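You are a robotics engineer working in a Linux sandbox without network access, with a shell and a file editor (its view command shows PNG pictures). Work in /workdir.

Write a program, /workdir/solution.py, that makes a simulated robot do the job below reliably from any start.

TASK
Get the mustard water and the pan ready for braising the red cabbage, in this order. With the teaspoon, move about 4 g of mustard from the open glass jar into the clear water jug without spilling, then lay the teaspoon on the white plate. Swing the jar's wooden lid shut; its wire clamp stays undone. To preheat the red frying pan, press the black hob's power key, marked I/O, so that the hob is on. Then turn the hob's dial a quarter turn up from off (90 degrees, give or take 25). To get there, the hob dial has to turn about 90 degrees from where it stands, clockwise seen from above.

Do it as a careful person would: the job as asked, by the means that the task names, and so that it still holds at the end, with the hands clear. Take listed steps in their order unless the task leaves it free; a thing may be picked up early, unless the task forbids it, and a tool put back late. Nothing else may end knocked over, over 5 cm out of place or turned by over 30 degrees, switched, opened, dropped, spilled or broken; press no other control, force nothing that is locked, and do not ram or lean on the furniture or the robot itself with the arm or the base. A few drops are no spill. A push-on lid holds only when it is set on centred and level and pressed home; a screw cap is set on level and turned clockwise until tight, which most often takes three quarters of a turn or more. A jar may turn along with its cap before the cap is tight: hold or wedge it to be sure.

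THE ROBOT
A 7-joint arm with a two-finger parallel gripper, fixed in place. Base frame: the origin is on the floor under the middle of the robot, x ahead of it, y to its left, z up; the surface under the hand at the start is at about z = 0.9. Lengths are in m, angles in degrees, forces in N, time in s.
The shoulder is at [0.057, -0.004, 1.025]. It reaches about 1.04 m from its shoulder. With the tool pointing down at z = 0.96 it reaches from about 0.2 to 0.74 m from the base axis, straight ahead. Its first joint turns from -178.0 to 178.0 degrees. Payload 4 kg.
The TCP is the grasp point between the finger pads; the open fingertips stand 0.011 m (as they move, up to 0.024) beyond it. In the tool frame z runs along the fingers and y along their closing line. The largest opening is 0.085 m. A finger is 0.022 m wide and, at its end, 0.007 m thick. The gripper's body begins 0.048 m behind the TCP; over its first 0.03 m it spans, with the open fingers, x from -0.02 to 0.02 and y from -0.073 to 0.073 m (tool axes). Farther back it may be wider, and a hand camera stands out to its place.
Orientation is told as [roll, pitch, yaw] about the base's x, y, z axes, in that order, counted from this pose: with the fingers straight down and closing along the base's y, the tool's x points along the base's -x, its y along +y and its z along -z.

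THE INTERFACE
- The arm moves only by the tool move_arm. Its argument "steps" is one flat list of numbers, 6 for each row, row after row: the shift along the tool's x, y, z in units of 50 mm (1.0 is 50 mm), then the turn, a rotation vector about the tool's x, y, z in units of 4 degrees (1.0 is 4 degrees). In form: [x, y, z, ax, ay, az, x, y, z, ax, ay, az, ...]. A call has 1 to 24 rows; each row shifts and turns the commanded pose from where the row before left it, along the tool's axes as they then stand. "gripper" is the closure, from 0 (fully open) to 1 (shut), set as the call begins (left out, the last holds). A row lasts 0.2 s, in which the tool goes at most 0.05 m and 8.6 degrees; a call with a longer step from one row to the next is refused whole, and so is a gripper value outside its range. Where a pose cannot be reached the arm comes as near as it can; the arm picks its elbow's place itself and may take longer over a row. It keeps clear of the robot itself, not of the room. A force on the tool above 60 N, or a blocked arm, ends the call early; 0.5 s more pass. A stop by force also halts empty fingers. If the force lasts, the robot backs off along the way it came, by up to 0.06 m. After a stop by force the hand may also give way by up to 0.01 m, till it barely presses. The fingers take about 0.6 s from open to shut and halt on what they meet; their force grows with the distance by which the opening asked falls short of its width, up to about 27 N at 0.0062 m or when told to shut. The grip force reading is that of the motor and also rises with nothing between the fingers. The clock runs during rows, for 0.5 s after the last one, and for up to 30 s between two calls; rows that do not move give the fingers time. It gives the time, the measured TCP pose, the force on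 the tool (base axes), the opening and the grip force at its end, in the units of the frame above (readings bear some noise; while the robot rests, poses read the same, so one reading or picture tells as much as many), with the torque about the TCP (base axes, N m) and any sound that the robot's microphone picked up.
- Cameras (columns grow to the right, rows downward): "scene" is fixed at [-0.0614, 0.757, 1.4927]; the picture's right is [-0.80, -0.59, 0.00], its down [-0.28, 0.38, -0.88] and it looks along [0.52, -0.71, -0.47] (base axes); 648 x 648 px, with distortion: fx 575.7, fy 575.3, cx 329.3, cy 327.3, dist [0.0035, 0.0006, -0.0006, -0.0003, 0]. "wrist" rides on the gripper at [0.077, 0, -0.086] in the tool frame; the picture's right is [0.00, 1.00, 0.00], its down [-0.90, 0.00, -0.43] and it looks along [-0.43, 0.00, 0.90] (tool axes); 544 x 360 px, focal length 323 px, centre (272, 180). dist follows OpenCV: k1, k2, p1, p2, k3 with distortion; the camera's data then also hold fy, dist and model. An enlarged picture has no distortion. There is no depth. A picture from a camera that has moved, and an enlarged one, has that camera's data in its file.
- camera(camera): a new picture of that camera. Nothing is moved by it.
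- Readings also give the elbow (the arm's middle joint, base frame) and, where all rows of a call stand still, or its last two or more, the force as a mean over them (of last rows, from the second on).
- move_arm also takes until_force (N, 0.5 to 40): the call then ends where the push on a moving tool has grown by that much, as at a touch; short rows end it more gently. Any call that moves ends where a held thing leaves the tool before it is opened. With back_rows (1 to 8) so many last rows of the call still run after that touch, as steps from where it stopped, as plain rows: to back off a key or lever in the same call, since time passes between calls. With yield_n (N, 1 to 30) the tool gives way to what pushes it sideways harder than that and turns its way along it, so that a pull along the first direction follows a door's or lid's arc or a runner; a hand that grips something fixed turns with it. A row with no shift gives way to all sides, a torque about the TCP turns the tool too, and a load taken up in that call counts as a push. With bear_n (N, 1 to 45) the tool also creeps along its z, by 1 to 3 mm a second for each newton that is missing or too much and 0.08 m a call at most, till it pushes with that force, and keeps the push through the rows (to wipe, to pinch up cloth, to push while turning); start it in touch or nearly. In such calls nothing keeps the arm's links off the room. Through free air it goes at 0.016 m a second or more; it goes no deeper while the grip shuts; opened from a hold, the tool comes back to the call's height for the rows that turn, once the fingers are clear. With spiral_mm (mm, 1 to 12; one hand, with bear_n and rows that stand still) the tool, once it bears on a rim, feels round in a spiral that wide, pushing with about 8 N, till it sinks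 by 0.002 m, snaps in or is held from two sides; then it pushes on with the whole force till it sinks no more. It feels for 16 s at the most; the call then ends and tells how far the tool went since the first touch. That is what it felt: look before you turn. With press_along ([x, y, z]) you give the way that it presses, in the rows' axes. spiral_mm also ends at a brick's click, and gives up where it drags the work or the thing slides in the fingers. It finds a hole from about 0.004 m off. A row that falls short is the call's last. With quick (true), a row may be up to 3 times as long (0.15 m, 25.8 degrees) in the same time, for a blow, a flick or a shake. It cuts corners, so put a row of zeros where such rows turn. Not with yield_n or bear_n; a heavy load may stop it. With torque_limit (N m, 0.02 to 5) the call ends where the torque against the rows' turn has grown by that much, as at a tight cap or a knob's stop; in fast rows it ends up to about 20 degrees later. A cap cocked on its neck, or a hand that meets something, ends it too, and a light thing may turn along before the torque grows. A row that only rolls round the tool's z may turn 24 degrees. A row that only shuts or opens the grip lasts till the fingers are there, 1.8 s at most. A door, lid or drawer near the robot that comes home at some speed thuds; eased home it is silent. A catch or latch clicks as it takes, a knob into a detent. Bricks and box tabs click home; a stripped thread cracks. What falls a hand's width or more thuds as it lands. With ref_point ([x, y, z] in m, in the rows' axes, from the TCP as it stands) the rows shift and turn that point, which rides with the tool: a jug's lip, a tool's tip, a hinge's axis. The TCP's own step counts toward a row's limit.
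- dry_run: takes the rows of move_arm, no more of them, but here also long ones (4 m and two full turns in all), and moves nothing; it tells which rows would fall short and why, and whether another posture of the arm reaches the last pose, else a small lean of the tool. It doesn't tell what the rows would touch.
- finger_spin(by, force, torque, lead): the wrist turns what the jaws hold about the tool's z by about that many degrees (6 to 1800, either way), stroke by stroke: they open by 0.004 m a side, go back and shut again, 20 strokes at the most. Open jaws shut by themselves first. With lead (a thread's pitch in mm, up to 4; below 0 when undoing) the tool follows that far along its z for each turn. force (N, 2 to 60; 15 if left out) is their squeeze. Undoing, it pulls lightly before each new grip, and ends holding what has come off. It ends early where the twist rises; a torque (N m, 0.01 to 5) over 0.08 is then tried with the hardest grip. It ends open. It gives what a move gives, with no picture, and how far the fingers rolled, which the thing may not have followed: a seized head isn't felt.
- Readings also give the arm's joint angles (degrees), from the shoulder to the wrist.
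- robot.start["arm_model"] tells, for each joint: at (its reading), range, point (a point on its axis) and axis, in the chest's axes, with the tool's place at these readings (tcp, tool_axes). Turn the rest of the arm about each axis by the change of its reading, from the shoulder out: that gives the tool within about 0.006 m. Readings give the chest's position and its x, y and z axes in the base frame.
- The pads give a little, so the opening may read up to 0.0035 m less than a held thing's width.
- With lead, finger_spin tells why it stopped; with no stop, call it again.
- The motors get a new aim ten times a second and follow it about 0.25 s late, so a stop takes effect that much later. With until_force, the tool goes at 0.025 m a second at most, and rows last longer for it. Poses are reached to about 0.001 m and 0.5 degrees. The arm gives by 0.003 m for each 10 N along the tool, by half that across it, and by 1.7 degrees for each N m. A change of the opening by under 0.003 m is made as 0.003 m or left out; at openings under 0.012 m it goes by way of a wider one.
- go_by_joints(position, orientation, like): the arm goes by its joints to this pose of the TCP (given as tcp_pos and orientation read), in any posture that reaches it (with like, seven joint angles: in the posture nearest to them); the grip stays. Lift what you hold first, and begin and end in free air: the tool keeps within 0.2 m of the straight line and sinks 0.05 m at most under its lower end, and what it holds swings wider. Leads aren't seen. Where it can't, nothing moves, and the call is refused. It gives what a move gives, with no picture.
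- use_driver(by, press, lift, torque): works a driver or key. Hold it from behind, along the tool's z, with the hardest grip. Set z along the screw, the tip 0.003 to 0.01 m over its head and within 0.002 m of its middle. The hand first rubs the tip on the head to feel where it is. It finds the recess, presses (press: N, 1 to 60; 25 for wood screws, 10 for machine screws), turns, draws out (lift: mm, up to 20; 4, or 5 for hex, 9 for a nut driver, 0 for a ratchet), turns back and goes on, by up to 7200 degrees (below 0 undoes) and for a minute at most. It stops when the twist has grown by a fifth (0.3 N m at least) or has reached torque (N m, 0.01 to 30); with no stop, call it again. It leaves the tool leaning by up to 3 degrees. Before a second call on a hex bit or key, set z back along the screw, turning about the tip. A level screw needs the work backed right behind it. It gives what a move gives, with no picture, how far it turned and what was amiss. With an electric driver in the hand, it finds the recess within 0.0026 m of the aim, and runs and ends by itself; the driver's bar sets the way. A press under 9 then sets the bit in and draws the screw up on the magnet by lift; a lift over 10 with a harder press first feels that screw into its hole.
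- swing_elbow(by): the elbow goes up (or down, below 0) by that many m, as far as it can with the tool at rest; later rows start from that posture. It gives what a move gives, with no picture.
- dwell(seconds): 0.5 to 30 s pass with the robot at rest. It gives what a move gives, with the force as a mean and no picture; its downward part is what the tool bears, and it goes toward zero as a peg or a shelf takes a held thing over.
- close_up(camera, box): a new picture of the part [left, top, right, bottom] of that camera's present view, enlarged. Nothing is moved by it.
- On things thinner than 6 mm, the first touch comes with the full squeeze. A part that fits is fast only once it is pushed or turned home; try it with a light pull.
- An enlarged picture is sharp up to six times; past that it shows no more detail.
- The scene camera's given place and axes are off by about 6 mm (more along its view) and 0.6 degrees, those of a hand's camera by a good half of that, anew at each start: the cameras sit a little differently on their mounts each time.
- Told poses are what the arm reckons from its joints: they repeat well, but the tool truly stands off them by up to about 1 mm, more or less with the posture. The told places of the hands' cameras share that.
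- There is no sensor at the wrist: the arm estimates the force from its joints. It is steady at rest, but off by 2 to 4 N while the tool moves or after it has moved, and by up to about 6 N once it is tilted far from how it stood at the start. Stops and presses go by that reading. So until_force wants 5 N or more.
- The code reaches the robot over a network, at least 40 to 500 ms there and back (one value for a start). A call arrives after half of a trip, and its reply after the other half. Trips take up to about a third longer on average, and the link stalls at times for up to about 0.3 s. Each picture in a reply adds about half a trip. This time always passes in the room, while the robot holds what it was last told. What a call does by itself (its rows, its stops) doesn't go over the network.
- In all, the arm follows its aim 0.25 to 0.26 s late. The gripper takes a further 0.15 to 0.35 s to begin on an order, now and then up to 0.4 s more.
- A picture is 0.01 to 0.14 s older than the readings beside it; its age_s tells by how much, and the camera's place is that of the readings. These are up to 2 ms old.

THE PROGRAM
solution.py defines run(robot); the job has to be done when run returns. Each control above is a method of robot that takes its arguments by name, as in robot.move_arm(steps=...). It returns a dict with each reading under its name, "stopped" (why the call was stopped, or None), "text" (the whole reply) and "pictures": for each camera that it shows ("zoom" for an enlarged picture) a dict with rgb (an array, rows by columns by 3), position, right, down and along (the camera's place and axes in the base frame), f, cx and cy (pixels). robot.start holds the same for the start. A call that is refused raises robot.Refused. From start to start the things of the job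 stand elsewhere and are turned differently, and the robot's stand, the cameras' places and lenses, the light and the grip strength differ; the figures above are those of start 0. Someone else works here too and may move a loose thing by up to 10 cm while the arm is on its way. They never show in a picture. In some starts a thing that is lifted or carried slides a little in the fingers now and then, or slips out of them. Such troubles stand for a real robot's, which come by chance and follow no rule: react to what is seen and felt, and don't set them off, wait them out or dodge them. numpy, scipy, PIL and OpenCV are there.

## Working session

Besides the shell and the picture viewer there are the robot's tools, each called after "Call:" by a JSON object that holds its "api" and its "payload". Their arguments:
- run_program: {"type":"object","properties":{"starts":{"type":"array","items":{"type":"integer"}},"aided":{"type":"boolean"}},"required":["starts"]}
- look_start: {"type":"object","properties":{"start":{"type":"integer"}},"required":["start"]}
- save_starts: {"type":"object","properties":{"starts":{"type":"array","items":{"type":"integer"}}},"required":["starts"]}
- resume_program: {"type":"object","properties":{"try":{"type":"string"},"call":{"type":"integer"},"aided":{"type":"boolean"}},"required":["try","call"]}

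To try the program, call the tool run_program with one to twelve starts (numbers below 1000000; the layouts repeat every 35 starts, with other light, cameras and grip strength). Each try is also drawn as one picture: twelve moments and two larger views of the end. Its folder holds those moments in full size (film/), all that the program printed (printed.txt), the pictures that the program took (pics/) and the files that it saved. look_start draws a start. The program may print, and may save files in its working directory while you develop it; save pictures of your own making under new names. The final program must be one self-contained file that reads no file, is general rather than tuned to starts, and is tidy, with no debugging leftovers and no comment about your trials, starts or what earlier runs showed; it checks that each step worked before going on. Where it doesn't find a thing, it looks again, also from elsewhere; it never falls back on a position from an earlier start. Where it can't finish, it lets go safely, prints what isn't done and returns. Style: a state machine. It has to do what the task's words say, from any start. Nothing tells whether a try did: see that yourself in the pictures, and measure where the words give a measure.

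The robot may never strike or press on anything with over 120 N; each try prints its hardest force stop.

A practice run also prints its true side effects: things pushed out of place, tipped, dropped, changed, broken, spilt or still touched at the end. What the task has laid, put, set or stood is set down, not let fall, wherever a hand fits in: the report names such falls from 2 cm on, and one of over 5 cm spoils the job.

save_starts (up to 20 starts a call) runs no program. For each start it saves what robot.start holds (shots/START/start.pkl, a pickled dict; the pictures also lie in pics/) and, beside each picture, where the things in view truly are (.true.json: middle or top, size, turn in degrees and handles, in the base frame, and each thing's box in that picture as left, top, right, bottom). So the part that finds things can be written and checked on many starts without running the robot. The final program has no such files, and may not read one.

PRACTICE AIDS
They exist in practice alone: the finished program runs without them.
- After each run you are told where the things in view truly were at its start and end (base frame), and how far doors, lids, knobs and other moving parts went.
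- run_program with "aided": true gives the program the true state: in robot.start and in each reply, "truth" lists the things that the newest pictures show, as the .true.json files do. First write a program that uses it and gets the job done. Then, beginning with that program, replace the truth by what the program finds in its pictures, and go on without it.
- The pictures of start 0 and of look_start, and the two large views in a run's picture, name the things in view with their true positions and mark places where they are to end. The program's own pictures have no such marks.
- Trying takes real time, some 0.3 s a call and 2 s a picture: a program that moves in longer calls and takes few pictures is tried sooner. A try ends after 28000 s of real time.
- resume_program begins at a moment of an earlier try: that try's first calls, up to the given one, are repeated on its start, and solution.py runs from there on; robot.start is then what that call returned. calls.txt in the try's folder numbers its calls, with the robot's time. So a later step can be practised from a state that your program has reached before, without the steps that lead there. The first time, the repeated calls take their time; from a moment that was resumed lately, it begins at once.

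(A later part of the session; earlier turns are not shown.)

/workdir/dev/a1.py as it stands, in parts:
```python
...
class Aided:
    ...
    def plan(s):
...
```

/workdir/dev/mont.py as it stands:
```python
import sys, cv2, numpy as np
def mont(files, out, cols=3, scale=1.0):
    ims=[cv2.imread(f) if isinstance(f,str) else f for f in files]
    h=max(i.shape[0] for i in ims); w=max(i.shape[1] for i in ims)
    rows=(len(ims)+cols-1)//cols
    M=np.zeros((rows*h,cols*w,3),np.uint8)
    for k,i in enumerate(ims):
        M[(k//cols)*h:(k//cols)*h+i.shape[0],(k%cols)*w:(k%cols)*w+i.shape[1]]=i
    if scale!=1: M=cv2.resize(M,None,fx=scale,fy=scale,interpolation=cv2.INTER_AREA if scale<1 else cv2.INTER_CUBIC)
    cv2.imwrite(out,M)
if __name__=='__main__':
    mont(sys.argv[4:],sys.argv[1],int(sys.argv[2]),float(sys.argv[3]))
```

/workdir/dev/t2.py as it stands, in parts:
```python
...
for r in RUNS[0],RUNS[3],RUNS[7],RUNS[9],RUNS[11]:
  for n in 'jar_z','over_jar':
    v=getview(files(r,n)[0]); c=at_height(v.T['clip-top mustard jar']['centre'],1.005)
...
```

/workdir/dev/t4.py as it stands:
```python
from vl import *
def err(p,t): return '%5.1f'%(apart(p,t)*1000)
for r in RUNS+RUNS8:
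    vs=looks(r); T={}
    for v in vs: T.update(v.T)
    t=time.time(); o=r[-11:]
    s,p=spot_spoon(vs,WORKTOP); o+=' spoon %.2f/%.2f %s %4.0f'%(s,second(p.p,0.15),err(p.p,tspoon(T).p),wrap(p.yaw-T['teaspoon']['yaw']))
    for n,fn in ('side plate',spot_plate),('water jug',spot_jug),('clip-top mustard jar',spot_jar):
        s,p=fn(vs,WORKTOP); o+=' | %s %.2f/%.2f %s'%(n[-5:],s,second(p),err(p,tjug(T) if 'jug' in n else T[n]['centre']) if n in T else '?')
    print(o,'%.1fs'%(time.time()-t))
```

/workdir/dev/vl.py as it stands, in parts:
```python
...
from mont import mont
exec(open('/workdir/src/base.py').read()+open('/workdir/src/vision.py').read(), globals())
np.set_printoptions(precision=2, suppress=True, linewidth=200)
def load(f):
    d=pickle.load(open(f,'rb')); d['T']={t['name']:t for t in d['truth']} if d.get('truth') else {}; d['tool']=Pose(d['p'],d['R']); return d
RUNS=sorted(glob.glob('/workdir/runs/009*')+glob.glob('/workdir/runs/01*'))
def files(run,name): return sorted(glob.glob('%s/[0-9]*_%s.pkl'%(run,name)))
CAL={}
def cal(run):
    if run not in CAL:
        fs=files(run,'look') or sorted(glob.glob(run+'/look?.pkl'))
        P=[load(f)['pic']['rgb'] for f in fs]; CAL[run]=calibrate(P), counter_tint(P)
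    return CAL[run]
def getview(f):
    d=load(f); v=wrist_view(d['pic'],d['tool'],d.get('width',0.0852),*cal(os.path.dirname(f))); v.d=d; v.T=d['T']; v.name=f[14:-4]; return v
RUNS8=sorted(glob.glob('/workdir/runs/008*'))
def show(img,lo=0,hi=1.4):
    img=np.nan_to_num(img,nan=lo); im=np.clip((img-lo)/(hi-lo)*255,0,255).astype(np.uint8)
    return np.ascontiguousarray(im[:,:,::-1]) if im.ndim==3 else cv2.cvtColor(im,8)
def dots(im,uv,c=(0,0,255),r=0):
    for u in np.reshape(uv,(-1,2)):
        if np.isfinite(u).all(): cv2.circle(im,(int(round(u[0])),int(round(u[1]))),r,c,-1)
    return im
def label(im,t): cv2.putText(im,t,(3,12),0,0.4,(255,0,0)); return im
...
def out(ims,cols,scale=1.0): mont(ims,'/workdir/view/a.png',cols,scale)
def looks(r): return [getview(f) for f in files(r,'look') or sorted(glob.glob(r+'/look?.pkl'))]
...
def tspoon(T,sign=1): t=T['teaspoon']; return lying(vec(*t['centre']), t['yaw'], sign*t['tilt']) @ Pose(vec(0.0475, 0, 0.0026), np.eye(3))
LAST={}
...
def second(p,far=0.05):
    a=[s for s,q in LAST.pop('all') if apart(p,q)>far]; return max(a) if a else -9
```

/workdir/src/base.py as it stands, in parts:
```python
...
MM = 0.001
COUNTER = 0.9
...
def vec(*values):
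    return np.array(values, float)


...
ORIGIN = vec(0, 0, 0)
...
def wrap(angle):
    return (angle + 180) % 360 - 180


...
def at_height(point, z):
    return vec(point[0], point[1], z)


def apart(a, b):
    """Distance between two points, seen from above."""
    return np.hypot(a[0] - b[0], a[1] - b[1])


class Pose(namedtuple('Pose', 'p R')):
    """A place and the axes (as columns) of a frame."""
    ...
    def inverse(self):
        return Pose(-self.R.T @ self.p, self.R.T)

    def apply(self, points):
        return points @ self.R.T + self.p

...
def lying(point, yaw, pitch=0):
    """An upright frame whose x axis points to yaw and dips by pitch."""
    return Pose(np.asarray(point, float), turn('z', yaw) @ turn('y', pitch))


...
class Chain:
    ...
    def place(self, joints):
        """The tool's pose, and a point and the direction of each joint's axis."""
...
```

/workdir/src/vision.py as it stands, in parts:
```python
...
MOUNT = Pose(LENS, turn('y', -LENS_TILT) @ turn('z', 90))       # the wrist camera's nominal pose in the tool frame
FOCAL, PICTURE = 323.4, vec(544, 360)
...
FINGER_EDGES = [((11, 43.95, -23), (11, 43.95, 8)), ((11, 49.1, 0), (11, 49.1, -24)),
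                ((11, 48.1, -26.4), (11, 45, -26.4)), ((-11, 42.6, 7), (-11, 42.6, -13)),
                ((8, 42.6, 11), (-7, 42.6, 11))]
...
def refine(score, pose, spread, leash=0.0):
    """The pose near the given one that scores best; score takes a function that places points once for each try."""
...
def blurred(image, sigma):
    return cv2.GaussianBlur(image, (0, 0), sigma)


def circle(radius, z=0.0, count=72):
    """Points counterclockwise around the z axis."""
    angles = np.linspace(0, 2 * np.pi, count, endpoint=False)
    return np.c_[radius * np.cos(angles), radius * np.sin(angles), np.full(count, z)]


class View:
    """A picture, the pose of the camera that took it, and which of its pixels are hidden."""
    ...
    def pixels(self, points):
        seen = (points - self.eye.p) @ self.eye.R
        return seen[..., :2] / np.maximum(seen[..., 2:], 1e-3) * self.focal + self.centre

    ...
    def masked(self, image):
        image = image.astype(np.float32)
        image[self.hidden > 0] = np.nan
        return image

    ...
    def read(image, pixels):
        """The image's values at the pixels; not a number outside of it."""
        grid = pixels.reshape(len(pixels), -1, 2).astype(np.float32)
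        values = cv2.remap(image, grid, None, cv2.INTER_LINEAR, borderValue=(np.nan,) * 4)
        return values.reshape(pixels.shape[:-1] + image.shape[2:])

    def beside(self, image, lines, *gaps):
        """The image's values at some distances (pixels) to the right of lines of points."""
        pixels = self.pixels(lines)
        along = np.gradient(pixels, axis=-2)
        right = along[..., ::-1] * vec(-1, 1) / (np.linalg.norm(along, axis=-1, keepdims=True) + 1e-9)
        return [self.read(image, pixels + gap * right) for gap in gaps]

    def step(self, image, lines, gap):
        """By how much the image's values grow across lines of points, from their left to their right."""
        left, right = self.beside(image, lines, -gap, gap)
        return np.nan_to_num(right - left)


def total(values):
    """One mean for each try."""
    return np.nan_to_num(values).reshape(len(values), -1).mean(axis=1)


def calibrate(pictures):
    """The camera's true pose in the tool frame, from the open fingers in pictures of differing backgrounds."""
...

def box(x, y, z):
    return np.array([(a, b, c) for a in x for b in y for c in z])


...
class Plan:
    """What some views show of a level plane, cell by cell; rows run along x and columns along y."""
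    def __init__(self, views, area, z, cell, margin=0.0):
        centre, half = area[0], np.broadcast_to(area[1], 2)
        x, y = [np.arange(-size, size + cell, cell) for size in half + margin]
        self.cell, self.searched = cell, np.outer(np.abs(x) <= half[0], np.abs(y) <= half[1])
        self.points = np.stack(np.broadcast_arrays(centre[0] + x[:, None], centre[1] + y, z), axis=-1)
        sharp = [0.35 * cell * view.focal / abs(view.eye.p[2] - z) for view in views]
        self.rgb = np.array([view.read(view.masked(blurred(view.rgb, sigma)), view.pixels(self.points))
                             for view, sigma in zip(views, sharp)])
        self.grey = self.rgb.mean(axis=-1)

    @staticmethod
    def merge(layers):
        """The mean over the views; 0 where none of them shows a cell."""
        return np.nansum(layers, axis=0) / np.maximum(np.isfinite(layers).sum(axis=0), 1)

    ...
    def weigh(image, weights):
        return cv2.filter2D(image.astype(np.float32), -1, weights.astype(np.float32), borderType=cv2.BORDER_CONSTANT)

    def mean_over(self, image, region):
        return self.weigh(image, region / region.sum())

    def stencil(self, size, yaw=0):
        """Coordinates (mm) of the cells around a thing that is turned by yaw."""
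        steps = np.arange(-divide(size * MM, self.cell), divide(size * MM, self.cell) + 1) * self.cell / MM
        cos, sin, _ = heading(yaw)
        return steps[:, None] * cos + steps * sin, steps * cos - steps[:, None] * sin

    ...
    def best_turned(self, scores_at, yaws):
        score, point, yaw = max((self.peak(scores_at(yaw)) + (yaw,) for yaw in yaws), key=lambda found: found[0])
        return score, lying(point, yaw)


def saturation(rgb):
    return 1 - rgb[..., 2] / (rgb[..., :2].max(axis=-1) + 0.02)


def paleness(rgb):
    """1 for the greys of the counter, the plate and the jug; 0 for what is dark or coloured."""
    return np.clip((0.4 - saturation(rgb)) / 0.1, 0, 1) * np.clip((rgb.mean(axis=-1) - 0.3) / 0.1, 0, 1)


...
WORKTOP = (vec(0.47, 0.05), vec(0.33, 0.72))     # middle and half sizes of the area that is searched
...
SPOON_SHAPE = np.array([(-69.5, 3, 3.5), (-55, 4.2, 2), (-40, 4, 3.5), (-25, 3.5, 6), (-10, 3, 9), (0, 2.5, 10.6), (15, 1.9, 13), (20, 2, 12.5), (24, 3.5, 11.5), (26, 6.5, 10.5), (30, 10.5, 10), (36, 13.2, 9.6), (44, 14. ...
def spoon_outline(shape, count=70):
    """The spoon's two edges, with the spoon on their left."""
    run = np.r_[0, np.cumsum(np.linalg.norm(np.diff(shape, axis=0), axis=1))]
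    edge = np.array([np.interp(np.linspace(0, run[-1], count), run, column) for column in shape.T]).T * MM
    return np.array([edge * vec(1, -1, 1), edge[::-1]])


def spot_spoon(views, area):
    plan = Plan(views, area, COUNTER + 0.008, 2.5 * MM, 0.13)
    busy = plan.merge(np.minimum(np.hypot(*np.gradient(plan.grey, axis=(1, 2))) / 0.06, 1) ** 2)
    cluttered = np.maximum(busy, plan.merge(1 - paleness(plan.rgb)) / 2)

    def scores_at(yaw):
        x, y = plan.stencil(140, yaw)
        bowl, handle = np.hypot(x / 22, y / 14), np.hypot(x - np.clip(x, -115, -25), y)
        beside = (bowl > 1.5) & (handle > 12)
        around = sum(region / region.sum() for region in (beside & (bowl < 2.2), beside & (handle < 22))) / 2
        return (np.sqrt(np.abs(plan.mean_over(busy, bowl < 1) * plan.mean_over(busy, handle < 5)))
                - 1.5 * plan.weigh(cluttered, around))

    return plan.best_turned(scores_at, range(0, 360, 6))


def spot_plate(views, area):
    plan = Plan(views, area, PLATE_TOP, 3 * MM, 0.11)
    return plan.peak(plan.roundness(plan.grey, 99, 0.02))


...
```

```bash
cd /workdir/dev && cat > t8.py <<'E'
from vl import *
import vl
def calibrate2(pictures,leash,blur=1,gap=1):
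    lightest = np.sort([picture.mean(axis=2) for picture in pictures], axis=0)[-2]
    view = View(lightest, MOUNT, FOCAL, PICTURE / 2)
    right = np.array([np.linspace(a, b, 24) for a, b in FINGER_EDGES]) * MM
    edges = np.concatenate([right, right[:, ::-1] * vec(1, -1, 1)])
    tool = Pose(ORIGIN, np.eye(3))
    for b, spread in ((5, (3, 3, 5, 0, 0, 0)), (2, (1, 1, 2, 0, 0, 0)), (1, (0.3, 0.3, 0.3, 0.3, 0.3, 0.3))):
        image = blurred(view.rgb, b)/100
        tool = refine(lambda place: total(view.step(image, place(edges), b)), tool, spread, leash if b==1 else 0)
    return tool.inverse() @ MOUNT
def geo(r,m):
    vl.CAL[r]=(m,cal(r)[1]); E=[]
    for v in looks(r):
        if 'side plate' not in v.T: continue
        c=at_height(v.T['side plate']['centre'],0.92); L=c+circle(0.099); g=v.masked(blurred(v.rgb.mean(2),1))
        if np.isfinite(v.read(g,v.pixels(L[None]))).mean()<0.6: continue
        p=refine(lambda place: total(-np.tanh(v.step(g,place(circle(0.099)),1)/0.1)),lying(c,0),(3,3,0,0,0,0)); E.append(np.linalg.norm(p.p-c)*1000)
    return np.mean(E)
tot=[]
for r in RUNS[:8]+RUNS[9:10]+RUNS[11:]:
    P=[load(f)['pic']['rgb'] for f in files(r,'look')]; o=[geo(r,calibrate(P))]
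    for leash in 0.01,0.002,0.0005,0:
        m=calibrate2(P,leash); o.append(geo(r,m))
    tot.append(o); print(r[-11:],np.round(o,1),Rotation.from_matrix((MOUNT.inverse()@m).R).as_rotvec(degrees=True))
print(np.mean(tot,0))
E
python3 t8.py
```

```text
/009_start0 [4.8 3.6 3.5 3.2 3. ] [ 0.06 -0.47 -0.06]
/009_start3 [2.3 2.2 1.9 1.6 1.8] [ 0.03 -0.04  0.1 ]
/010_start1 [2.8 3.1 3.  2.8 2.7] [-0.    0.06 -0.34]
/010_start2 [2.8 2.3 2.1 1.7 1.7] [-0.1   0.01 -0.  ]
/010_start3 [1.2 1.2 0.9 0.5 0.7] [ 0.04 -0.04  0.1 ]
/010_start4 [2.5 3.  2.  1.1 0.7] [ 0.39 -0.13  0.49]
/010_start5 [7.2 5.7 3.8 2.  1.1] [0.67 0.37 0.01]
/010_start6 [0.9 1.2 1.4 2.  2. ] [ 0.09 -0.14  0.05]
011_start10 [2.3 2.3 2.3 2.1 2.4] [ 0.04 -0.14  0.06]
/011_start7 [1.9 1.5 1.  1.2 1.2] [ 0.28  0.15 -0.21]
/011_start8 [1.4 1.3 1.  0.8 0.5] [-0.12 -0.    0.02]
/011_start9 [2.  1.6 1.  0.9 0.9] [ 0.25  0.1  -0.04]
[2.67 2.42 1.98 1.66 1.56]
```

```bash
cd /workdir && python3 - <<'E'
s=open('src/vision.py').read()
a=s.index("    view = View(lightest"); b=s.index("def box(")
s=s[:a]+'''    view = View(lightest, MOUNT, FOCAL, PICTURE / 2)
    right = np.array([np.linspace(a, b, 24) for a, b in FINGER_EDGES]) * MM
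    edges = np.concatenate([right, right[:, ::-1] * vec(1, -1, 1)])
    tool = Pose(ORIGIN, np.eye(3))
    for blur, spread in (5, (4, 4, 6, 0, 0, 0)), (2, (1, 1, 2, 0, 0, 0)), (1, (0.3,) * 6):
        image = blurred(view.rgb, blur)
        tool = refine(lambda place: total(view.step(image, place(edges), blur)), tool, spread)
    return tool.inverse() @ MOUNT


'''+s[b:]
s+='''

SPOON_EDGES = spoon_outline(SPOON_SHAPE)


def fit_outline(view, lines, pose, spread, blurs, leash=0.0):
    """Fit an outline to the edges in a view, from coarse to fine (blurs in mm); returns how well it fits, and where."""
    scale = view.focal / np.linalg.norm(pose.p - view.eye.p) * MM
    for blur in blurs:
        gap = max(blur * scale, 0.8)
        image = view.masked(blurred(view.rgb, 0.7 * gap))

        def score(place):
            values = view.beside(image, place(lines), -gap, gap, 3 * gap)
            edge, clutter = (np.tanh(np.linalg.norm(b - a, axis=-1) / 0.2) for a, b in zip(values, values[1:]))
            return total(edge - clutter)

        pose = refine(score, pose, np.array(spread) * blur / blurs[0], leash)
    return score(lambda points: pose.apply(points[None]))[0], pose


def fit_spoon(view, spoon):
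    """The teaspoon where it lies."""
    return fit_outline(view, SPOON_EDGES, spoon, (3, 3, 0, 0, 0, 2.5), (1.5, 0.7, 0.3))
'''
open('src/vision.py','w').write(s)
E
cd dev && cat > t9.py <<'E'
from vl import *
ims=[]
for r in RUNS:
  for n in 'spoon_z','pick','hover':
    for f in files(r,n)[:1]:
        v=getview(f); T=tspoon(v.T); t=time.time(); s0,p=spot_spoon([v],(T.p,0.1)); t1=time.time(); s,q=fit_spoon(v,lying(at_height(p.p,0.9096),p.yaw)); d=T.inverse()@q
        print(v.name.ljust(24),'%.2f/%.2f'%(s0,second(p.p,0.1)),(T.inverse()@p).p[:2]*1000,'fit %.2f'%s,d.p*1000,'%.1f'%d.yaw,'%.1f %.1f'%(t1-t,time.time()-t1))
        if r in (RUNS[0],RUNS[7]):
            uv=v.pixels(q.apply(SPOON_EDGES)); lo=np.maximum(uv.reshape(-1,2).min(0).astype(int)-10,0); hi=uv.reshape(-1,2).max(0).astype(int)+10
            im=show(v.rgb)[lo[1]:hi[1],lo[0]:hi[0]]; k=700/max(im.shape); im=cv2.resize(im,None,fx=k,fy=k,interpolation=2); dots(im,(uv-lo+0.5)*k-0.5,r=1)
            ims.append(im if im.shape[0]>im.shape[1] else np.rot90(im))
out(ims,6)
E
python3 t9.py
```

```text
009_start0/11_spoon_z    0.47/0.16 [ 2.93 -1.98] fit 0.38 [ 0.49 -0.06 -0.  ] 0.4 0.6 0.2
009_start0/12_pick       0.63/0.02 [-4.91 -0.95] fit 0.25 [-4.27  1.33 -0.  ] 1.2 0.6 0.2
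009_start0/17_hover      0.51/0.14 [ 0.92 -3.42] fit 0.32 [ 4.09 -0.14 -0.  ] -0.0 0.6 0.2
009_start3/11_spoon_z    0.64/0.10 [-2.14  1.29] fit 0.10 [-5.22  5.46 -0.  ] 1.3 0.6 0.2
009_start3/12_pick       0.65/0.09 [ 2.1  -1.36] fit 0.55 [ 0.12  0.1  -0.  ] 0.2 0.6 0.2
009_start3/20_hover      0.49/0.15 [-0. -0.] fit 0.41 [ 1.83  0.56 -0.  ] -0.5 0.5 0.2
010_start1/11_spoon_z    0.58/0.13 [-1.38  3.25] fit 0.34 [ 2.33  0.8  -0.  ] -0.2 0.5 0.2
010_start1/12_pick       0.67/0.09 [0.94 2.32] fit 0.35 [ 1.58 -0.06 -0.  ] -0.2 0.5 0.2
010_start2/11_spoon_z    0.48/0.13 [-1.67 -1.86] fit 0.10 [-4.95 -5.05 -0.  ] 1.6 0.4 0.1
010_start2/12_pick       0.56/0.11 [-1.67 -1.86] fit 0.39 [-0.38  0.56 -0.  ] 0.9 0.5 0.1
010_start2/17_hover      0.45/0.26 [-77.84   1.9 ] fit 0.15 [-72.78   4.16  -0.  ] 174.7 0.5 0.2
010_start3/11_spoon_z    0.65/0.10 [1.29 2.14] fit 0.38 [ 0.4   0.73 -0.  ] -0.6 0.7 0.2
010_start3/12_pick       0.68/0.13 [3.43 0.86] fit 0.40 [ 0.81 -0.06 -0.  ] -0.6 0.7 0.2
010_start3/17_hover      0.47/-9.00 [-3.21  3.83] fit 0.41 [ 2.24 -0.5  -0.  ] -0.6 0.7 0.2
010_start4/11_spoon_z    0.59/0.09 [-1.32  2.12] fit 0.14 [-4.69 -2.17 -0.  ] 2.7 0.7 0.2
010_start5/11_spoon_z    0.42/0.05 [ 0.65 -7.47] fit 0.11 [ 6.45 -9.23 -0.  ] -1.3 0.7 0.2
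010_start5/12_pick       0.56/0.03 [-2.27 -2.71] fit 0.35 [ 2.55 -0.86 -0.  ] -0.0 0.6 0.2
010_start5/17_hover      0.42/0.17 [-72.66   1.03] fit 0.15 [-77.19   1.25  -0.  ] 177.8 0.6 0.2
010_start6/11_spoon_z    0.53/0.10 [-4.32 -3.55] fit 0.11 [-8.88 -8.47 -0.  ] 0.7 0.5 0.2
010_start6/12_pick       0.74/0.13 [-3.3  -1.27] fit 0.44 [ 2.08 -0.88 -0.  ] -0.4 0.6 0.2
010_start6/17_hover      0.43/0.23 [ 4.67 -3.08] fit 0.44 [ 2.    0.45 -0.  ] 0.0 0.6 0.2
011_start1/11_spoon_z    0.58/0.13 [0.94 2.32] fit 0.33 [ 1.61  0.31 -0.  ] -0.6 0.7 0.2
011_start1/12_pick       0.68/0.10 [3.25 1.38] fit 0.33 [ 1.57 -0.11 -0.  ] -0.2 0.7 0.2
011_start1/17_hover      0.40/0.13 [-78.46   0.89] fit 0.17 [-73.09  -0.76  -0.  ] -177.8 0.7 0.2
011_start10/11_spoon_z   0.57/0.13 [-1.54  1.97] fit 0.14 [-8.84 -2.26 -0.  ] 3.1 0.7 0.2
011_start10/12_pick      0.69/0.12 [-1.54  1.97] fit 0.43 [ 2.77 -0.91 -0.  ] -0.7 0.7 0.2
011_start10/17_hover     0.44/0.18 [1.92 1.61] fit 0.25 [ 2.29 -0.6  -0.  ] 4.4 0.7 0.2
011_start4/11_spoon_z    0.60/0.11 [-1.32  2.12] fit 0.12 [-7.26 -1.69 -0.  ] 3.1 0.7 0.2
011_start4/12_pick       0.59/0.00 [-3.44  0.8 ] fit 0.37 [ 1.62  0.27 -0.  ] -0.2 0.7 0.2
011_start4/17_hover      0.46/-9.00 [ 1.93 -1.25] fit 0.32 [ 2.03 -0.66  4.34] 0.2 0.6 0.2
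011_start7/11_spoon_z    0.57/0.14 [-0.65  7.47] fit 0.19 [ 2.67  2.99 -0.  ] 3.6 0.6 0.2
011_start7/12_pick       0.66/0.02 [1.84 7.69] fit 0.13 [-3.31  4.44 -0.  ] 6.1 0.5 0.2
011_start7/17_hover      0.45/-9.00 [-2.31  5.09] fit 0.17 [-2.34  4.47 -0.  ] -0.2 0.5 0.2
011_start8/11_spoon_z    0.50/0.21 [-6.27  4.82] fit 0.27 [-3.08  0.03 -0.  ] 0.9 0.5 0.2
011_start8/12_pick       0.55/0.13 [4.15 2.8 ] fit 0.36 [ 1.4  -0.49 -0.  ] 0.1 0.6 0.2
011_start8/17_hover      0.43/0.20 [-78.43   0.89] fit 0.10 [-78.51   2.21  -0.54] 177.8 0.7 0.2
011_start9/11_spoon_z    0.59/0.14 [1.05 9.95] fit 0.11 [-2.21  4.99 -0.  ] 0.2 0.7 0.2
011_start9/12_pick       0.68/0.11 [2.75 2.22] fit 0.37 [ 1.12  0.15 -0.  ] 0.7 0.7 0.2
011_start9/24_hover      0.44/0.01 [-0.61 -2.47] fit 0.30 [1.77 0.29 4.32] 0.7 0.8 0.2
```

```bash
cd /workdir/dev && cat > t10.py <<'E'
from vl import *
ims=[]
def edges(v,thr=0.04):
    b=blurred(v.rgb,1); g=np.sqrt(sum(s**2 for s in np.gradient(b,axis=(0,1))).mean(2)); return np.tanh(g/thr)**2
for r in RUNS[0],RUNS[5],RUNS[7],RUNS[11]:
  for n in 'spoon_z','hover','gripped','over_jar','scooped':
    f=files(r,n)
    if not f: ims+= [np.zeros((9,9,3),np.uint8)]*1; continue
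    v=getview(f[0]); T=tspoon(v.T); e=edges(v); im=show(e,0,1); dots(im,v.pixels(T.apply(SPOON_EDGES)))
    ims.append(label(im[:,110:434].copy(),v.name))
out(ims,5)
E
python3 t10.py
```

```text
(no output)
```

View /workdir/view/a.png

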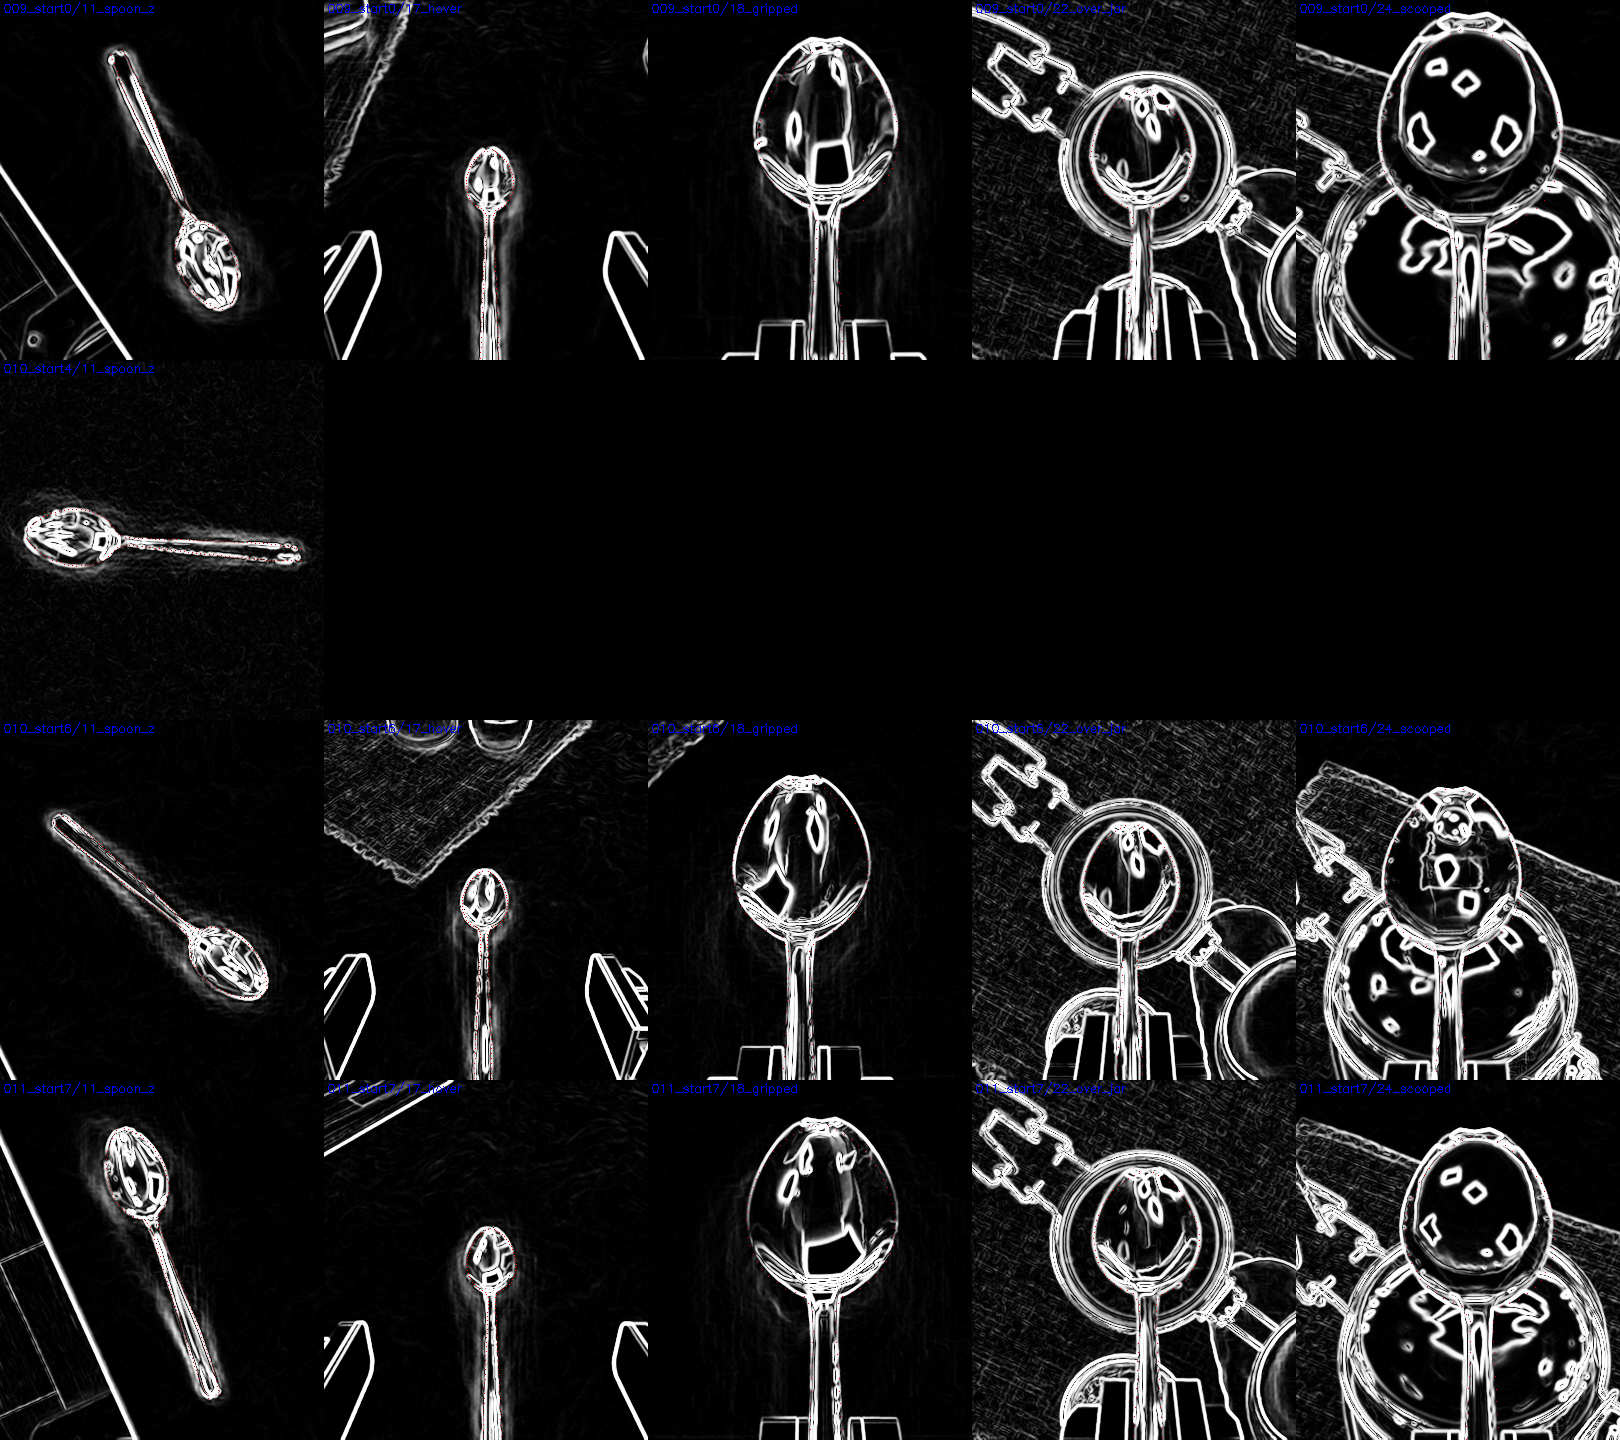

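```bash
cd /workdir && python3 - <<'E'
s=open('src/vision.py').read()
a=s.index("def fit_outline("); b=s.index("def fit_spoon(")
s=s[:a]+'''def fit_outline(view, lines, pose, spread, blurs, leash=0.0):
    """Fit an outline to the edges in a view, from coarse to fine (blurs in mm); returns how well it fits, and where."""
    scale = view.focal / np.linalg.norm(pose.p - view.eye.p) * MM
    edges = edge_field(view.rgb)
    for blur in blurs:
        gap = max(blur * scale, 0.7)
        field = view.masked(blurred(edges, gap))

        def score(place):
            pixels, right = view.trace(place(lines))
            on, off = (np.nan_to_num(view.read(field, pixels + shift * right)) for shift in (0, 2 * gap + 2))
            return total(((on - off / 2) * doubled(right[..., 0], right[..., 1])).sum(axis=-1))

        pose = refine(score, pose, np.array(spread) * blur / blurs[0], leash)
    return score(lambda points: pose.apply(points[None]))[0], pose


'''+s[b:]
s=s.replace('''    def beside(self, image, lines, *gaps):
        """The image's values at some distances (pixels) to the right of lines of points."""
        pixels = self.pixels(lines)
        along = np.gradient(pixels, axis=-2)
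        right = along[..., ::-1] * vec(-1, 1) / (np.linalg.norm(along, axis=-1, keepdims=True) + 1e-9)
        return [self.read(image, pixels + gap * right) for gap in gaps]
''','''    def trace(self, lines):
        """The pixels of lines of points, and at each the direction to the line's right."""
        pixels = self.pixels(lines)
        along = np.gradient(pixels, axis=-2)
        return pixels, along[..., ::-1] * vec(-1, 1) / (np.linalg.norm(along, axis=-1, keepdims=True) + 1e-9)
''').replace('''        left, right = self.beside(image, lines, -gap, gap)
        return np.nan_to_num(right - left)''','''        pixels, right = self.trace(lines)
        return np.nan_to_num(self.read(image, pixels + gap * right) - self.read(image, pixels - gap * right))''')
s=s.replace('''def circle(''','''def doubled(x, y):
    """A direction with its angle doubled, so that opposite ones count the same."""
    return np.stack([x * x - y * y, 2 * x * y], axis=-1)


def edge_field(rgb):
    """The doubled direction across the edge at each pixel, up to 1 long at clear edges."""
    down, across = np.gradient(blurred(rgb, 1), axis=(0, 1))
    power = (down ** 2 + across ** 2).mean(axis=-1)[..., None] + 1e-9
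    return doubled(across, down).mean(axis=2) / power * np.tanh(np.sqrt(power) / 0.04) ** 2


def circle(''')
# plan with features
s=s.replace('''        sharp = [0.35 * cell * view.focal / abs(view.eye.p[2] - z) for view in views]
        self.rgb = np.array([view.read(view.masked(blurred(view.rgb, sigma)), view.pixels(self.points))
                             for view, sigma in zip(views, sharp)])
        self.grey = self.rgb.mean(axis=-1)
''','''        self.views, self.z = views, z
        self.rgb = self.layers(lambda rgb: rgb)
        self.grey = self.rgb.mean(axis=-1)

    def layers(self, feature):
        """A feature of each view's picture in each cell; not a number where the view does not show the cell."""
        images = [blurred(feature(view.rgb), 0.35 * self.cell * view.focal / abs(view.eye.p[2] - self.z))
                  for view in self.views]
        return np.array([view.read(view.masked(image), view.pixels(self.points))
                         for view, image in zip(self.views, images)])
''')
s=s.replace("busy = plan.merge(np.minimum(np.hypot(*np.gradient(plan.grey, axis=(1, 2))) / 0.06, 1) ** 2)","busy = plan.merge(plan.layers(lambda rgb: np.linalg.norm(edge_field(rgb), axis=-1)))")
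s=s.replace("(3, 3, 0, 0, 0, 2.5), (1.5, 0.7, 0.3))","(3, 3, 0, 0, 0, 2.5), (2, 0.8, 0.3))")
open('src/vision.py','w').write(s)
E
cd dev && sed -i "s/s0,p=spot_spoon(\[v\],(T.p,0.1)); t1/s0,p=spot_spoon([v],(T.p,0.1)) if n!='hover' else (0,lying(T.p+vec(.003,-.003,0),T.yaw+2)); t1/; s/second(p.p,0.1))/second(p.p,0.1) if n!='hover' else 0)/" t9.py && python3 t9.py && python3 t4.py | cut -c1-42
```

```text
009_start0/11_spoon_z    0.51/0.08 [ 2.93 -1.98] fit 0.43 [ 0.17  0.01 -0.  ] 0.5 0.7 0.2
009_start0/12_pick       0.53/0.04 [ 2.93 -1.98] fit 0.39 [ 1.61  0.23 -0.  ] -0.6 0.7 0.2
009_start0/17_hover      0.00/0.00 [4.1 1.1] fit 0.42 [ 1.61  0.16 -0.  ] 0.2 0.0 0.2
009_start3/11_spoon_z    0.48/0.07 [ 0. -0.] fit 0.43 [ 0.51  0.13 -0.  ] -0.6 0.7 0.2
009_start3/12_pick       0.55/0.08 [1.36 2.1 ] fit 0.60 [ 0.06  0.07 -0.  ] 0.3 0.7 0.2
009_start3/20_hover      0.00/0.00 [-4.23  0.37] fit 0.46 [ 1.27  0.49 -0.  ] -0.5 0.0 0.2
010_start1/11_spoon_z    0.48/0.07 [0.94 2.32] fit 0.48 [ 1.63  0.7  -0.  ] -0.1 0.7 0.2
010_start1/12_pick       0.48/0.06 [0.94 2.32] fit 0.58 [ 1.07 -0.09 -0.  ] 0.2 0.6 0.2
010_start2/11_spoon_z    0.44/0.05 [-0.  0.] fit 0.34 [ 0.25  0.01 -0.  ] -0.3 0.7 0.2
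010_start2/12_pick       0.57/0.09 [-0.  0.] fit 0.55 [ 0.84  0.15 -0.  ] 0.7 0.7 0.2
010_start2/17_hover      0.00/0.00 [ 4.23 -0.3 ] fit 0.42 [ 1.    0.77 -0.  ] 0.2 0.0 0.2
010_start3/11_spoon_z    0.48/0.07 [ 0. -0.] fit 0.44 [ 0.51  0.76 -0.  ] -0.6 0.7 0.2
010_start3/12_pick       0.56/0.08 [ 0. -0.] fit 0.50 [-0.08 -0.13 -0.  ] -0.3 0.7 0.2
010_start3/17_hover      0.00/0.00 [-4.23  0.37] fit 0.48 [ 0.85 -0.3  -0.  ] -0.3 0.0 0.2
010_start4/11_spoon_z    0.43/0.05 [2.12 1.32] fit 0.42 [ 1.57  0.05 -0.  ] -0.5 0.7 0.2
010_start5/11_spoon_z    0.48/0.03 [ 0.22 -2.49] fit 0.43 [ 1.64 -1.43 -0.  ] 0.5 0.6 0.2
010_start5/12_pick       0.55/0.08 [ 2.71 -2.27] fit 0.46 [ 1.88 -1.08 -0.  ] -0.5 0.6 0.2
010_start5/17_hover      0.00/0.00 [ 4.23 -0.37] fit 0.41 [ 1.53 -1.2  -0.  ] -0.7 0.0 0.2
010_start6/11_spoon_z    0.41/0.05 [-0.  0.] fit 0.42 [ 0.5  -0.09 -0.  ] -0.2 0.6 0.2
010_start6/12_pick       0.58/0.14 [ 2.28 -1.02] fit 0.48 [ 1.21 -0.54 -0.  ] 0.7 0.6 0.2
010_start6/17_hover      0.00/0.00 [ 4.1 -1.1] fit 0.45 [ 1.84  0.55 -0.  ] 0.2 0.0 0.2
011_start1/11_spoon_z    0.47/0.07 [0.94 2.32] fit 0.47 [ 1.99  0.62 -0.  ] -0.1 0.7 0.2
011_start1/12_pick       0.45/0.06 [0.94 2.32] fit 0.55 [ 1.11 -0.11 -0.  ] 0.3 0.6 0.2
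011_start1/17_hover      0.00/0.00 [ 4.1 -1.1] fit 0.39 [ 1.6   0.66 -0.  ] -0.4 0.0 0.2
011_start10/11_spoon_z   0.46/0.07 [1.97 1.54] fit 0.43 [ 1.52 -0.88 -0.  ] -0.8 0.7 0.2
011_start10/12_pick      0.52/0.09 [1.97 1.54] fit 0.56 [ 1.21 -0.73 -0.  ] -0.8 0.7 0.2
011_start10/17_hover     0.00/0.00 [ 4.23 -0.37] fit 0.39 [ 0.52 -0.41 -0.  ] -0.5 0.0 0.2
011_start4/11_spoon_z    0.44/0.06 [2.12 1.32] fit 0.43 [ 1.18  0.29 -0.  ] -0.4 0.7 0.2
011_start4/12_pick       0.50/0.08 [4.24 2.65] fit 0.52 [ 1.34  0.44 -0.  ] -0.1 0.7 0.2
011_start4/17_hover      0.00/0.00 [ 1.09 -4.1 ] fit 0.35 [ 1.91 -0.56  4.33] 0.4 0.0 0.2
011_start7/11_spoon_z    0.50/0.23 [ 0. -0.] fit 0.48 [ 1.12  0.17 -0.  ] -0.0 0.7 0.2
011_start7/12_pick       0.52/0.02 [ 0. -0.] fit 0.53 [ 0.95 -0.03 -0.  ] -0.1 0.6 0.2
011_start7/17_hover      0.00/0.00 [-4.22 -0.44] fit 0.39 [ 1.54  1.14 -0.  ] 0.3 0.0 0.2
011_start8/11_spoon_z    0.39/0.15 [ 1.4  -2.07] fit 0.44 [ 1.33 -0.24 -0.  ] 0.4 0.6 0.2
011_start8/12_pick       0.38/0.00 [ 1.4  -2.07] fit 0.52 [ 1.07 -0.38 -0.  ] 0.3 0.6 0.2
011_start8/17_hover      0.00/0.00 [-4.1  1.1] fit 0.44 [ 0.44 -0.06  0.84] -0.4 0.0 0.2
011_start9/11_spoon_z    0.46/0.21 [2.75 2.22] fit 0.42 [ 1.2   0.47 -0.  ] -0.2 0.5 0.2
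011_start9/12_pick       0.51/0.09 [ 2.49 -0.26] fit 0.51 [ 0.79  0.16 -0.  ] 0.5 0.5 0.2
011_start9/24_hover      0.00/0.00 [ 2.48 -3.43] fit 0.38 [0.9  0.33 4.24] 0.7 0.0 0.2
/009_start0 spoon 0.42/0.35   1.6   -1 | p
/009_start3 spoon 0.47/0.35   3.5   -1 | p
/010_start1 spoon 0.48/0.34   3.8    2 | p
/010_start2 spoon 0.47/0.30   1.2   -0 | p
/010_start3 spoon 0.45/0.33   3.5   -1 | p
/010_start4 spoon 0.50/0.39   6.1   -4 | p
/010_start5 spoon 0.53/0.29   2.2   -1 | p
/010_start6 spoon 0.54/0.35   2.3   -0 | p
/011_start1 spoon 0.48/0.34   3.8    2 | p
011_start10 spoon 0.44/0.35   3.5    2 | p
/011_start4 spoon 0.50/0.39   3.4   -4 | p
/011_start7 spoon 0.50/0.31   1.2   -1 | p
/011_start8 spoon 0.38/0.37 1259.1  -56 | 
/011_start9 spoon 0.46/0.35   3.6    0 | p
/008_start0 spoon 0.46/0.36   0.9   -1 | p
/008_start1 spoon 0.47/0.35   3.3    2 | p
008_start10 spoon 0.48/0.32   3.5    2 | p
008_start11 spoon 0.41/0.40 958.4  -81 | p
008_start12 spoon 0.45/0.39 692.7   43 | p
008_start13 spoon 0.44/0.34   3.5    1 | p
008_start17 spoon 0.47/0.31   4.7   -1 | p
/008_start3 spoon 0.46/0.34   1.1   -1 | p
/008_start5 spoon 0.51/0.36   4.1   -1 | p
```

```bash
cd /workdir && python3 - <<'E'
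s=open('src/vision.py').read()
a=s.index("def spot_spoon("); b=s.index("def spot_plate(")
s=s[:a]+'''def spot_spoon(views, area):
    """The teaspoon is an island of edges: a full bowl, a handle, and little around them."""
    plan = Plan(views, area, COUNTER + 0.008, 2.5 * MM, 0.14)
    busy = plan.merge(plan.layers(lambda rgb: np.linalg.norm(edge_field(rgb), axis=-1)))
    clutter = np.where(np.isfinite(plan.grey).any(axis=0), busy, 0.2)

    def scores_at(yaw):
        x, y = plan.stencil(150, yaw)
        bowl, handle = np.hypot(x / 22, y / 14), np.hypot(x - np.clip(x, -113, -25), y)
        outside = (bowl > 1.4) & (handle > 11)
        near = outside & ((bowl < 2.1) | (handle < 22))
        ends = [near & (np.abs(y) < 8) & (side * x > 0) for side in (1, -1)]
        around = sum(share * region / region.sum() for share, region in zip((1, 0.3, 0.3), (near, *ends)))
        parts = [plan.mean_over(busy, part) for part in ((bowl < 1) & (y > 3), (bowl < 1) & (y < -3), handle < 5)]
        return np.cbrt(np.prod(parts, axis=0)) - plan.weigh(clutter, around)

    return plan.best_turned(scores_at, range(0, 360, 6))


'''+s[b:]
open('src/vision.py','w').write(s)
E
cd dev && cat > t11.py <<'E'
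from vl import *
for r in RUNS+RUNS8:
    vs=looks(r); T={}
    for v in vs: T.update(v.T)
    t=time.time(); s,p=spot_spoon(vs,WORKTOP); a=[(s,q) for s,q in LAST.pop('all') if apart(p.p,q)>0.15]; b=max(a,key=lambda x:x[0])
    print(r[-11:],'%.2f %.1f %.0f'%(s,apart(p.p,tspoon(T).p)*1000,wrap(p.yaw-T['teaspoon']['yaw'])),'%.2f'%b[0],b[1],T['clip-top mustard jar']['centre'],'%.1f'%(time.time()-t))
E
python3 t11.py
```

```text
/009_start0 0.50 2.6 -1 0.45 [ 0.76 -0.61  0.91] [0.65, 0.351, 0.957] 4.1
/009_start3 0.54 3.5 -1 0.39 [ 0.79 -0.56  0.91] [0.65, 0.351, 0.957] 4.3
/010_start1 0.59 3.8 2 0.43 [ 0.76 -0.62  0.91] [0.65, 0.351, 0.957] 4.0
/010_start2 0.52 2.5 -0 0.41 [ 0.8  -0.56  0.91] [0.65, 0.351, 0.957] 3.5
/010_start3 0.53 3.5 -1 0.41 [ 0.8  -0.55  0.91] [0.65, 0.351, 0.957] 3.3
/010_start4 0.57 6.1 -4 0.38 [ 0.76 -0.55  0.91] [0.65, 0.401, 0.957] 4.4
/010_start5 0.59 4.1 -1 0.34 [0.79 0.44 0.91] [0.7, 0.351, 0.957] 4.0
/010_start6 0.59 2.3 -0 0.37 [ 0.78 -0.4   0.91] [0.65, 0.401, 0.957] 4.1
/011_start1 0.59 3.8 2 0.44 [ 0.76 -0.62  0.91] [0.65, 0.351, 0.957] 4.0
011_start10 0.51 3.8 -4 0.39 [ 0.76 -0.62  0.91] [0.65, 0.351, 0.957] 4.4
/011_start4 0.58 6.1 -4 0.41 [ 0.76 -0.55  0.91] [0.65, 0.401, 0.957] 4.0
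/011_start7 0.58 1.2 -1 0.40 [ 0.76 -0.62  0.91] [0.65, 0.351, 0.957] 4.2
/011_start8 0.47 1.7 -2 0.40 [ 0.8  -0.5   0.91] [0.65, 0.401, 0.957] 4.1
/011_start9 0.53 3.6 0 0.50 [ 0.8  -0.56  0.91] [0.65, 0.351, 0.957] 4.5
/008_start0 0.55 0.9 -1 0.32 [ 0.72 -0.65  0.91] [0.65, 0.351, 0.957] 4.0
/008_start1 0.58 3.8 2 0.33 [ 0.41 -0.1   0.91] [0.65, 0.351, 0.957] 4.0
008_start10 0.55 3.8 -4 0.35 [ 0.29 -0.29  0.91] [0.65, 0.351, 0.957] 4.1
008_start11 0.50 2.6 3 0.34 [ 0.33 -0.27  0.91] [0.7, 0.301, 0.957] 4.1
008_start12 0.46 838.9 7 0.46 [0.42 0.09 0.91] [0.65, 0.151, 0.957] 4.1
008_start13 0.48 3.5 1 0.34 [ 0.38 -0.26  0.91] [0.7, 0.451, 0.957] 4.0
008_start17 0.54 4.7 -1 0.31 [ 0.33 -0.17  0.91] [0.65, 0.351, 0.957] 4.2
/008_start3 0.52 1.1 -1 0.34 [ 0.25 -0.32  0.91] [0.65, 0.351, 0.957] 4.3
/008_start5 0.58 4.1 -1 0.36 [ 0.34 -0.31  0.91] [0.7, 0.351, 0.957] 4.4
```

```bash
cd /workdir && python3 - <<'E'
s=open('src/vision.py').read()
s=s.replace('''    clutter = np.where(np.isfinite(plan.grey).any(axis=0), busy, 0.2)
''','''    clutter = np.where(np.isfinite(plan.grey).any(axis=0), busy, 0.2) + plan.merge(1 - paleness(plan.rgb)) / 8
    steel = busy * (1 - plan.merge(np.clip((saturation(plan.rgb) - 0.5) / 0.2, 0, 1)))
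''').replace('''        parts = [plan.mean_over(busy, part) for part in ((bowl < 1) & (y > 3), (bowl < 1) & (y < -3), handle < 5)]
        return np.cbrt(np.prod(parts, axis=0)) - plan.weigh(clutter, around)''','''        left, right = (plan.mean_over(busy, (bowl < 1) & (side * y > 3)) for side in (1, -1))
        return np.cbrt(left * right * plan.mean_over(steel, handle < 5)) - plan.weigh(clutter, around)''')
open('src/vision.py','w').write(s)
E
cd dev; python3 t11.py | cut -c1-60
```

```text
/009_start0 0.50 2.6 -1 0.37 [ 0.24 -0.22  0.91] [0.65, 0.35
/009_start3 0.54 3.5 -1 0.35 [ 0.36 -0.2   0.91] [0.65, 0.35
/010_start1 0.59 3.8 2 0.35 [ 0.76 -0.62  0.91] [0.65, 0.351
/010_start2 0.52 2.5 -0 0.31 [ 0.35 -0.    0.91] [0.65, 0.35
/010_start3 0.53 3.5 -1 0.33 [ 0.36 -0.2   0.91] [0.65, 0.35
/010_start4 0.57 6.1 -4 0.36 [ 0.29 -0.22  0.91] [0.65, 0.40
/010_start5 0.59 4.1 -1 0.30 [ 0.33 -0.29  0.91] [0.7, 0.351
/010_start6 0.59 2.3 -0 0.33 [ 0.36 -0.21  0.91] [0.65, 0.40
/011_start1 0.59 3.8 2 0.35 [ 0.76 -0.62  0.91] [0.65, 0.351
011_start10 0.51 3.8 -4 0.35 [ 0.29 -0.27  0.91] [0.65, 0.35
/011_start4 0.58 6.1 -4 0.37 [ 0.29 -0.22  0.91] [0.65, 0.40
/011_start7 0.58 1.2 -1 0.33 [ 0.25 -0.24  0.91] [0.65, 0.35
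/011_start8 0.43 1.7 -2 0.33 [ 0.34 -0.08  0.91] [0.65, 0.40
/011_start9 0.53 3.6 0 0.36 [ 0.76 -0.62  0.91] [0.65, 0.351
/008_start0 0.55 0.9 -1 0.30 [ 0.24 -0.22  0.91] [0.65, 0.35
/008_start1 0.58 3.8 2 0.33 [ 0.41 -0.1   0.91] [0.65, 0.351
008_start10 0.55 3.8 -4 0.35 [ 0.29 -0.29  0.91] [0.65, 0.35
008_start11 0.50 2.6 3 0.34 [ 0.33 -0.27  0.91] [0.7, 0.301,
008_start12 0.46 3.5 1 0.38 [ 0.78 -0.67  0.91] [0.65, 0.151
008_start13 0.48 3.5 1 0.34 [ 0.38 -0.26  0.91] [0.7, 0.451,
008_start17 0.54 4.7 -1 0.31 [ 0.33 -0.17  0.91] [0.65, 0.35
/008_start3 0.52 1.1 -1 0.34 [ 0.25 -0.32  0.91] [0.65, 0.35
/008_start5 0.58 4.1 -1 0.36 [ 0.34 -0.31  0.91] [0.7, 0.351
```

```bash
cd /workdir/dev && cat > t12.py <<'E'
from vl import *
import vl
# refine spoon shape from lying + gripped pictures
data=[]
for r in RUNS:
  for n in 'spoon_z','pick','hover','gripped','lifted':
    for f in files(r,n)[:1]:
        v=getview(f); T=tspoon(v.T)
        if v.T['teaspoon']['tilt']!=0 or 'teaspoon' not in v.d['fresh']: continue
        if n=='lifted' and v.d['width']<0.004: continue
        data.append([v,T,n,v.masked(blurred(edge_field2(v.rgb) if 0 else edge_field(v.rgb),0.8))])
print(len(data))
S=np.array([(-69.5,2,3.5),(-67,3.6,3),(-55, 4.2, 2), (-40, 4, 3.5), (-25, 3.5, 6), (-10, 3, 9), (0, 2.5, 10.6), (15, 1.9, 13), (22, 2, 12.5), (25, 3.5, 11.5), (27, 6.5, 10.5), (31, 10.5, 10), (37, 13.2, 9.6), (45, 14.3, 9.6), (51, 13.7, 9.6), (57, 12, 9.6), (63, 9.2, 9.6), (67, 6, 9.6), (70, 2, 9.6)]) - vec(47.5, 0, 9.6)
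def sc(S,sub):
    L=spoon_outline(S,140); o=0
    for v,T,n,F in sub:
        px,rt=v.trace(T.apply(L)); on,off=(np.nan_to_num(v.read(F,px+k*rt)) for k in (0,3.4))
        o+=((on-off/2)*doubled(rt[...,0],rt[...,1])).sum(-1).mean()
    return o/len(sub)
for it in range(3):
    L=spoon_outline(S); D=[]
    for d in data:
        v=d[0]; T=tspoon(v.T); s,d[1]=fit_outline(v,L,T,(1,1,0,0,0,0.7),(0.6,0.3,0.15)); D.append(((T.inverse()@d[1]).p[0]*1000,d[2]))
    print(sc(S,data),{n:round(np.mean([a for a,b in D if b==n]),2) for n in set(b for a,b in D)})
    for i in range(len(S)):
        for c in (1,2,0):
            if c==0 and 1<i<len(S)-2 and not 8<=i<=11: continue
            st=0.15 if c==1 else 0.4; opts=[-2*st,-st,0,st,2*st]; E=np.zeros_like(S); E[i,c]=1
            S=S+E*max(opts,key=lambda o:sc(S+E*o,data)-abs(o)*(3e-4 if c else 1e-3))
print([tuple(x) for x in (S+vec(47.5,0,9.6)).round(1).tolist()])
E
python3 t12.py
```

```text
47
0.40825883804614704 {'gripped': np.float64(1.4), 'pick': np.float64(0.21), 'hover': np.float64(0.23), 'lifted': np.float64(0.82), 'spoon_z': np.float64(0.16)}
0.4522481905402203 {'gripped': np.float64(0.91), 'pick': np.float64(0.07), 'hover': np.float64(0.5), 'lifted': np.float64(0.7), 'spoon_z': np.float64(0.18)}
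0.4615321109285378 {'gripped': np.float64(0.89), 'pick': np.float64(0.07), 'hover': np.float64(0.56), 'lifted': np.float64(0.72), 'spoon_z': np.float64(0.21)}
[(-68.3, 2.6, 3.1), (-67.0, 4.0, 3.0), (-55.0, 4.4, 2.0), (-40.0, 3.7, 3.5), (-25.0, 3.1, 6.0), (-10.0, 2.3, 9.0), (0.0, 2.2, 11.0), (15.0, 2.0, 14.2), (21.2, 2.4, 11.7), (24.2, 3.8, 9.9), (26.6, 7.1, 9.7), (31.0, 10.8, 9.6), (37.0, 13.5, 9.6), (45.0, 14.4, 9.6), (51.0, 13.8, 8.8), (57.0, 12.2, 9.6), (63.0, 9.4, 9.6), (67.4, 6.3, 10.0), (70.0, 2.3, 10.0)]
```

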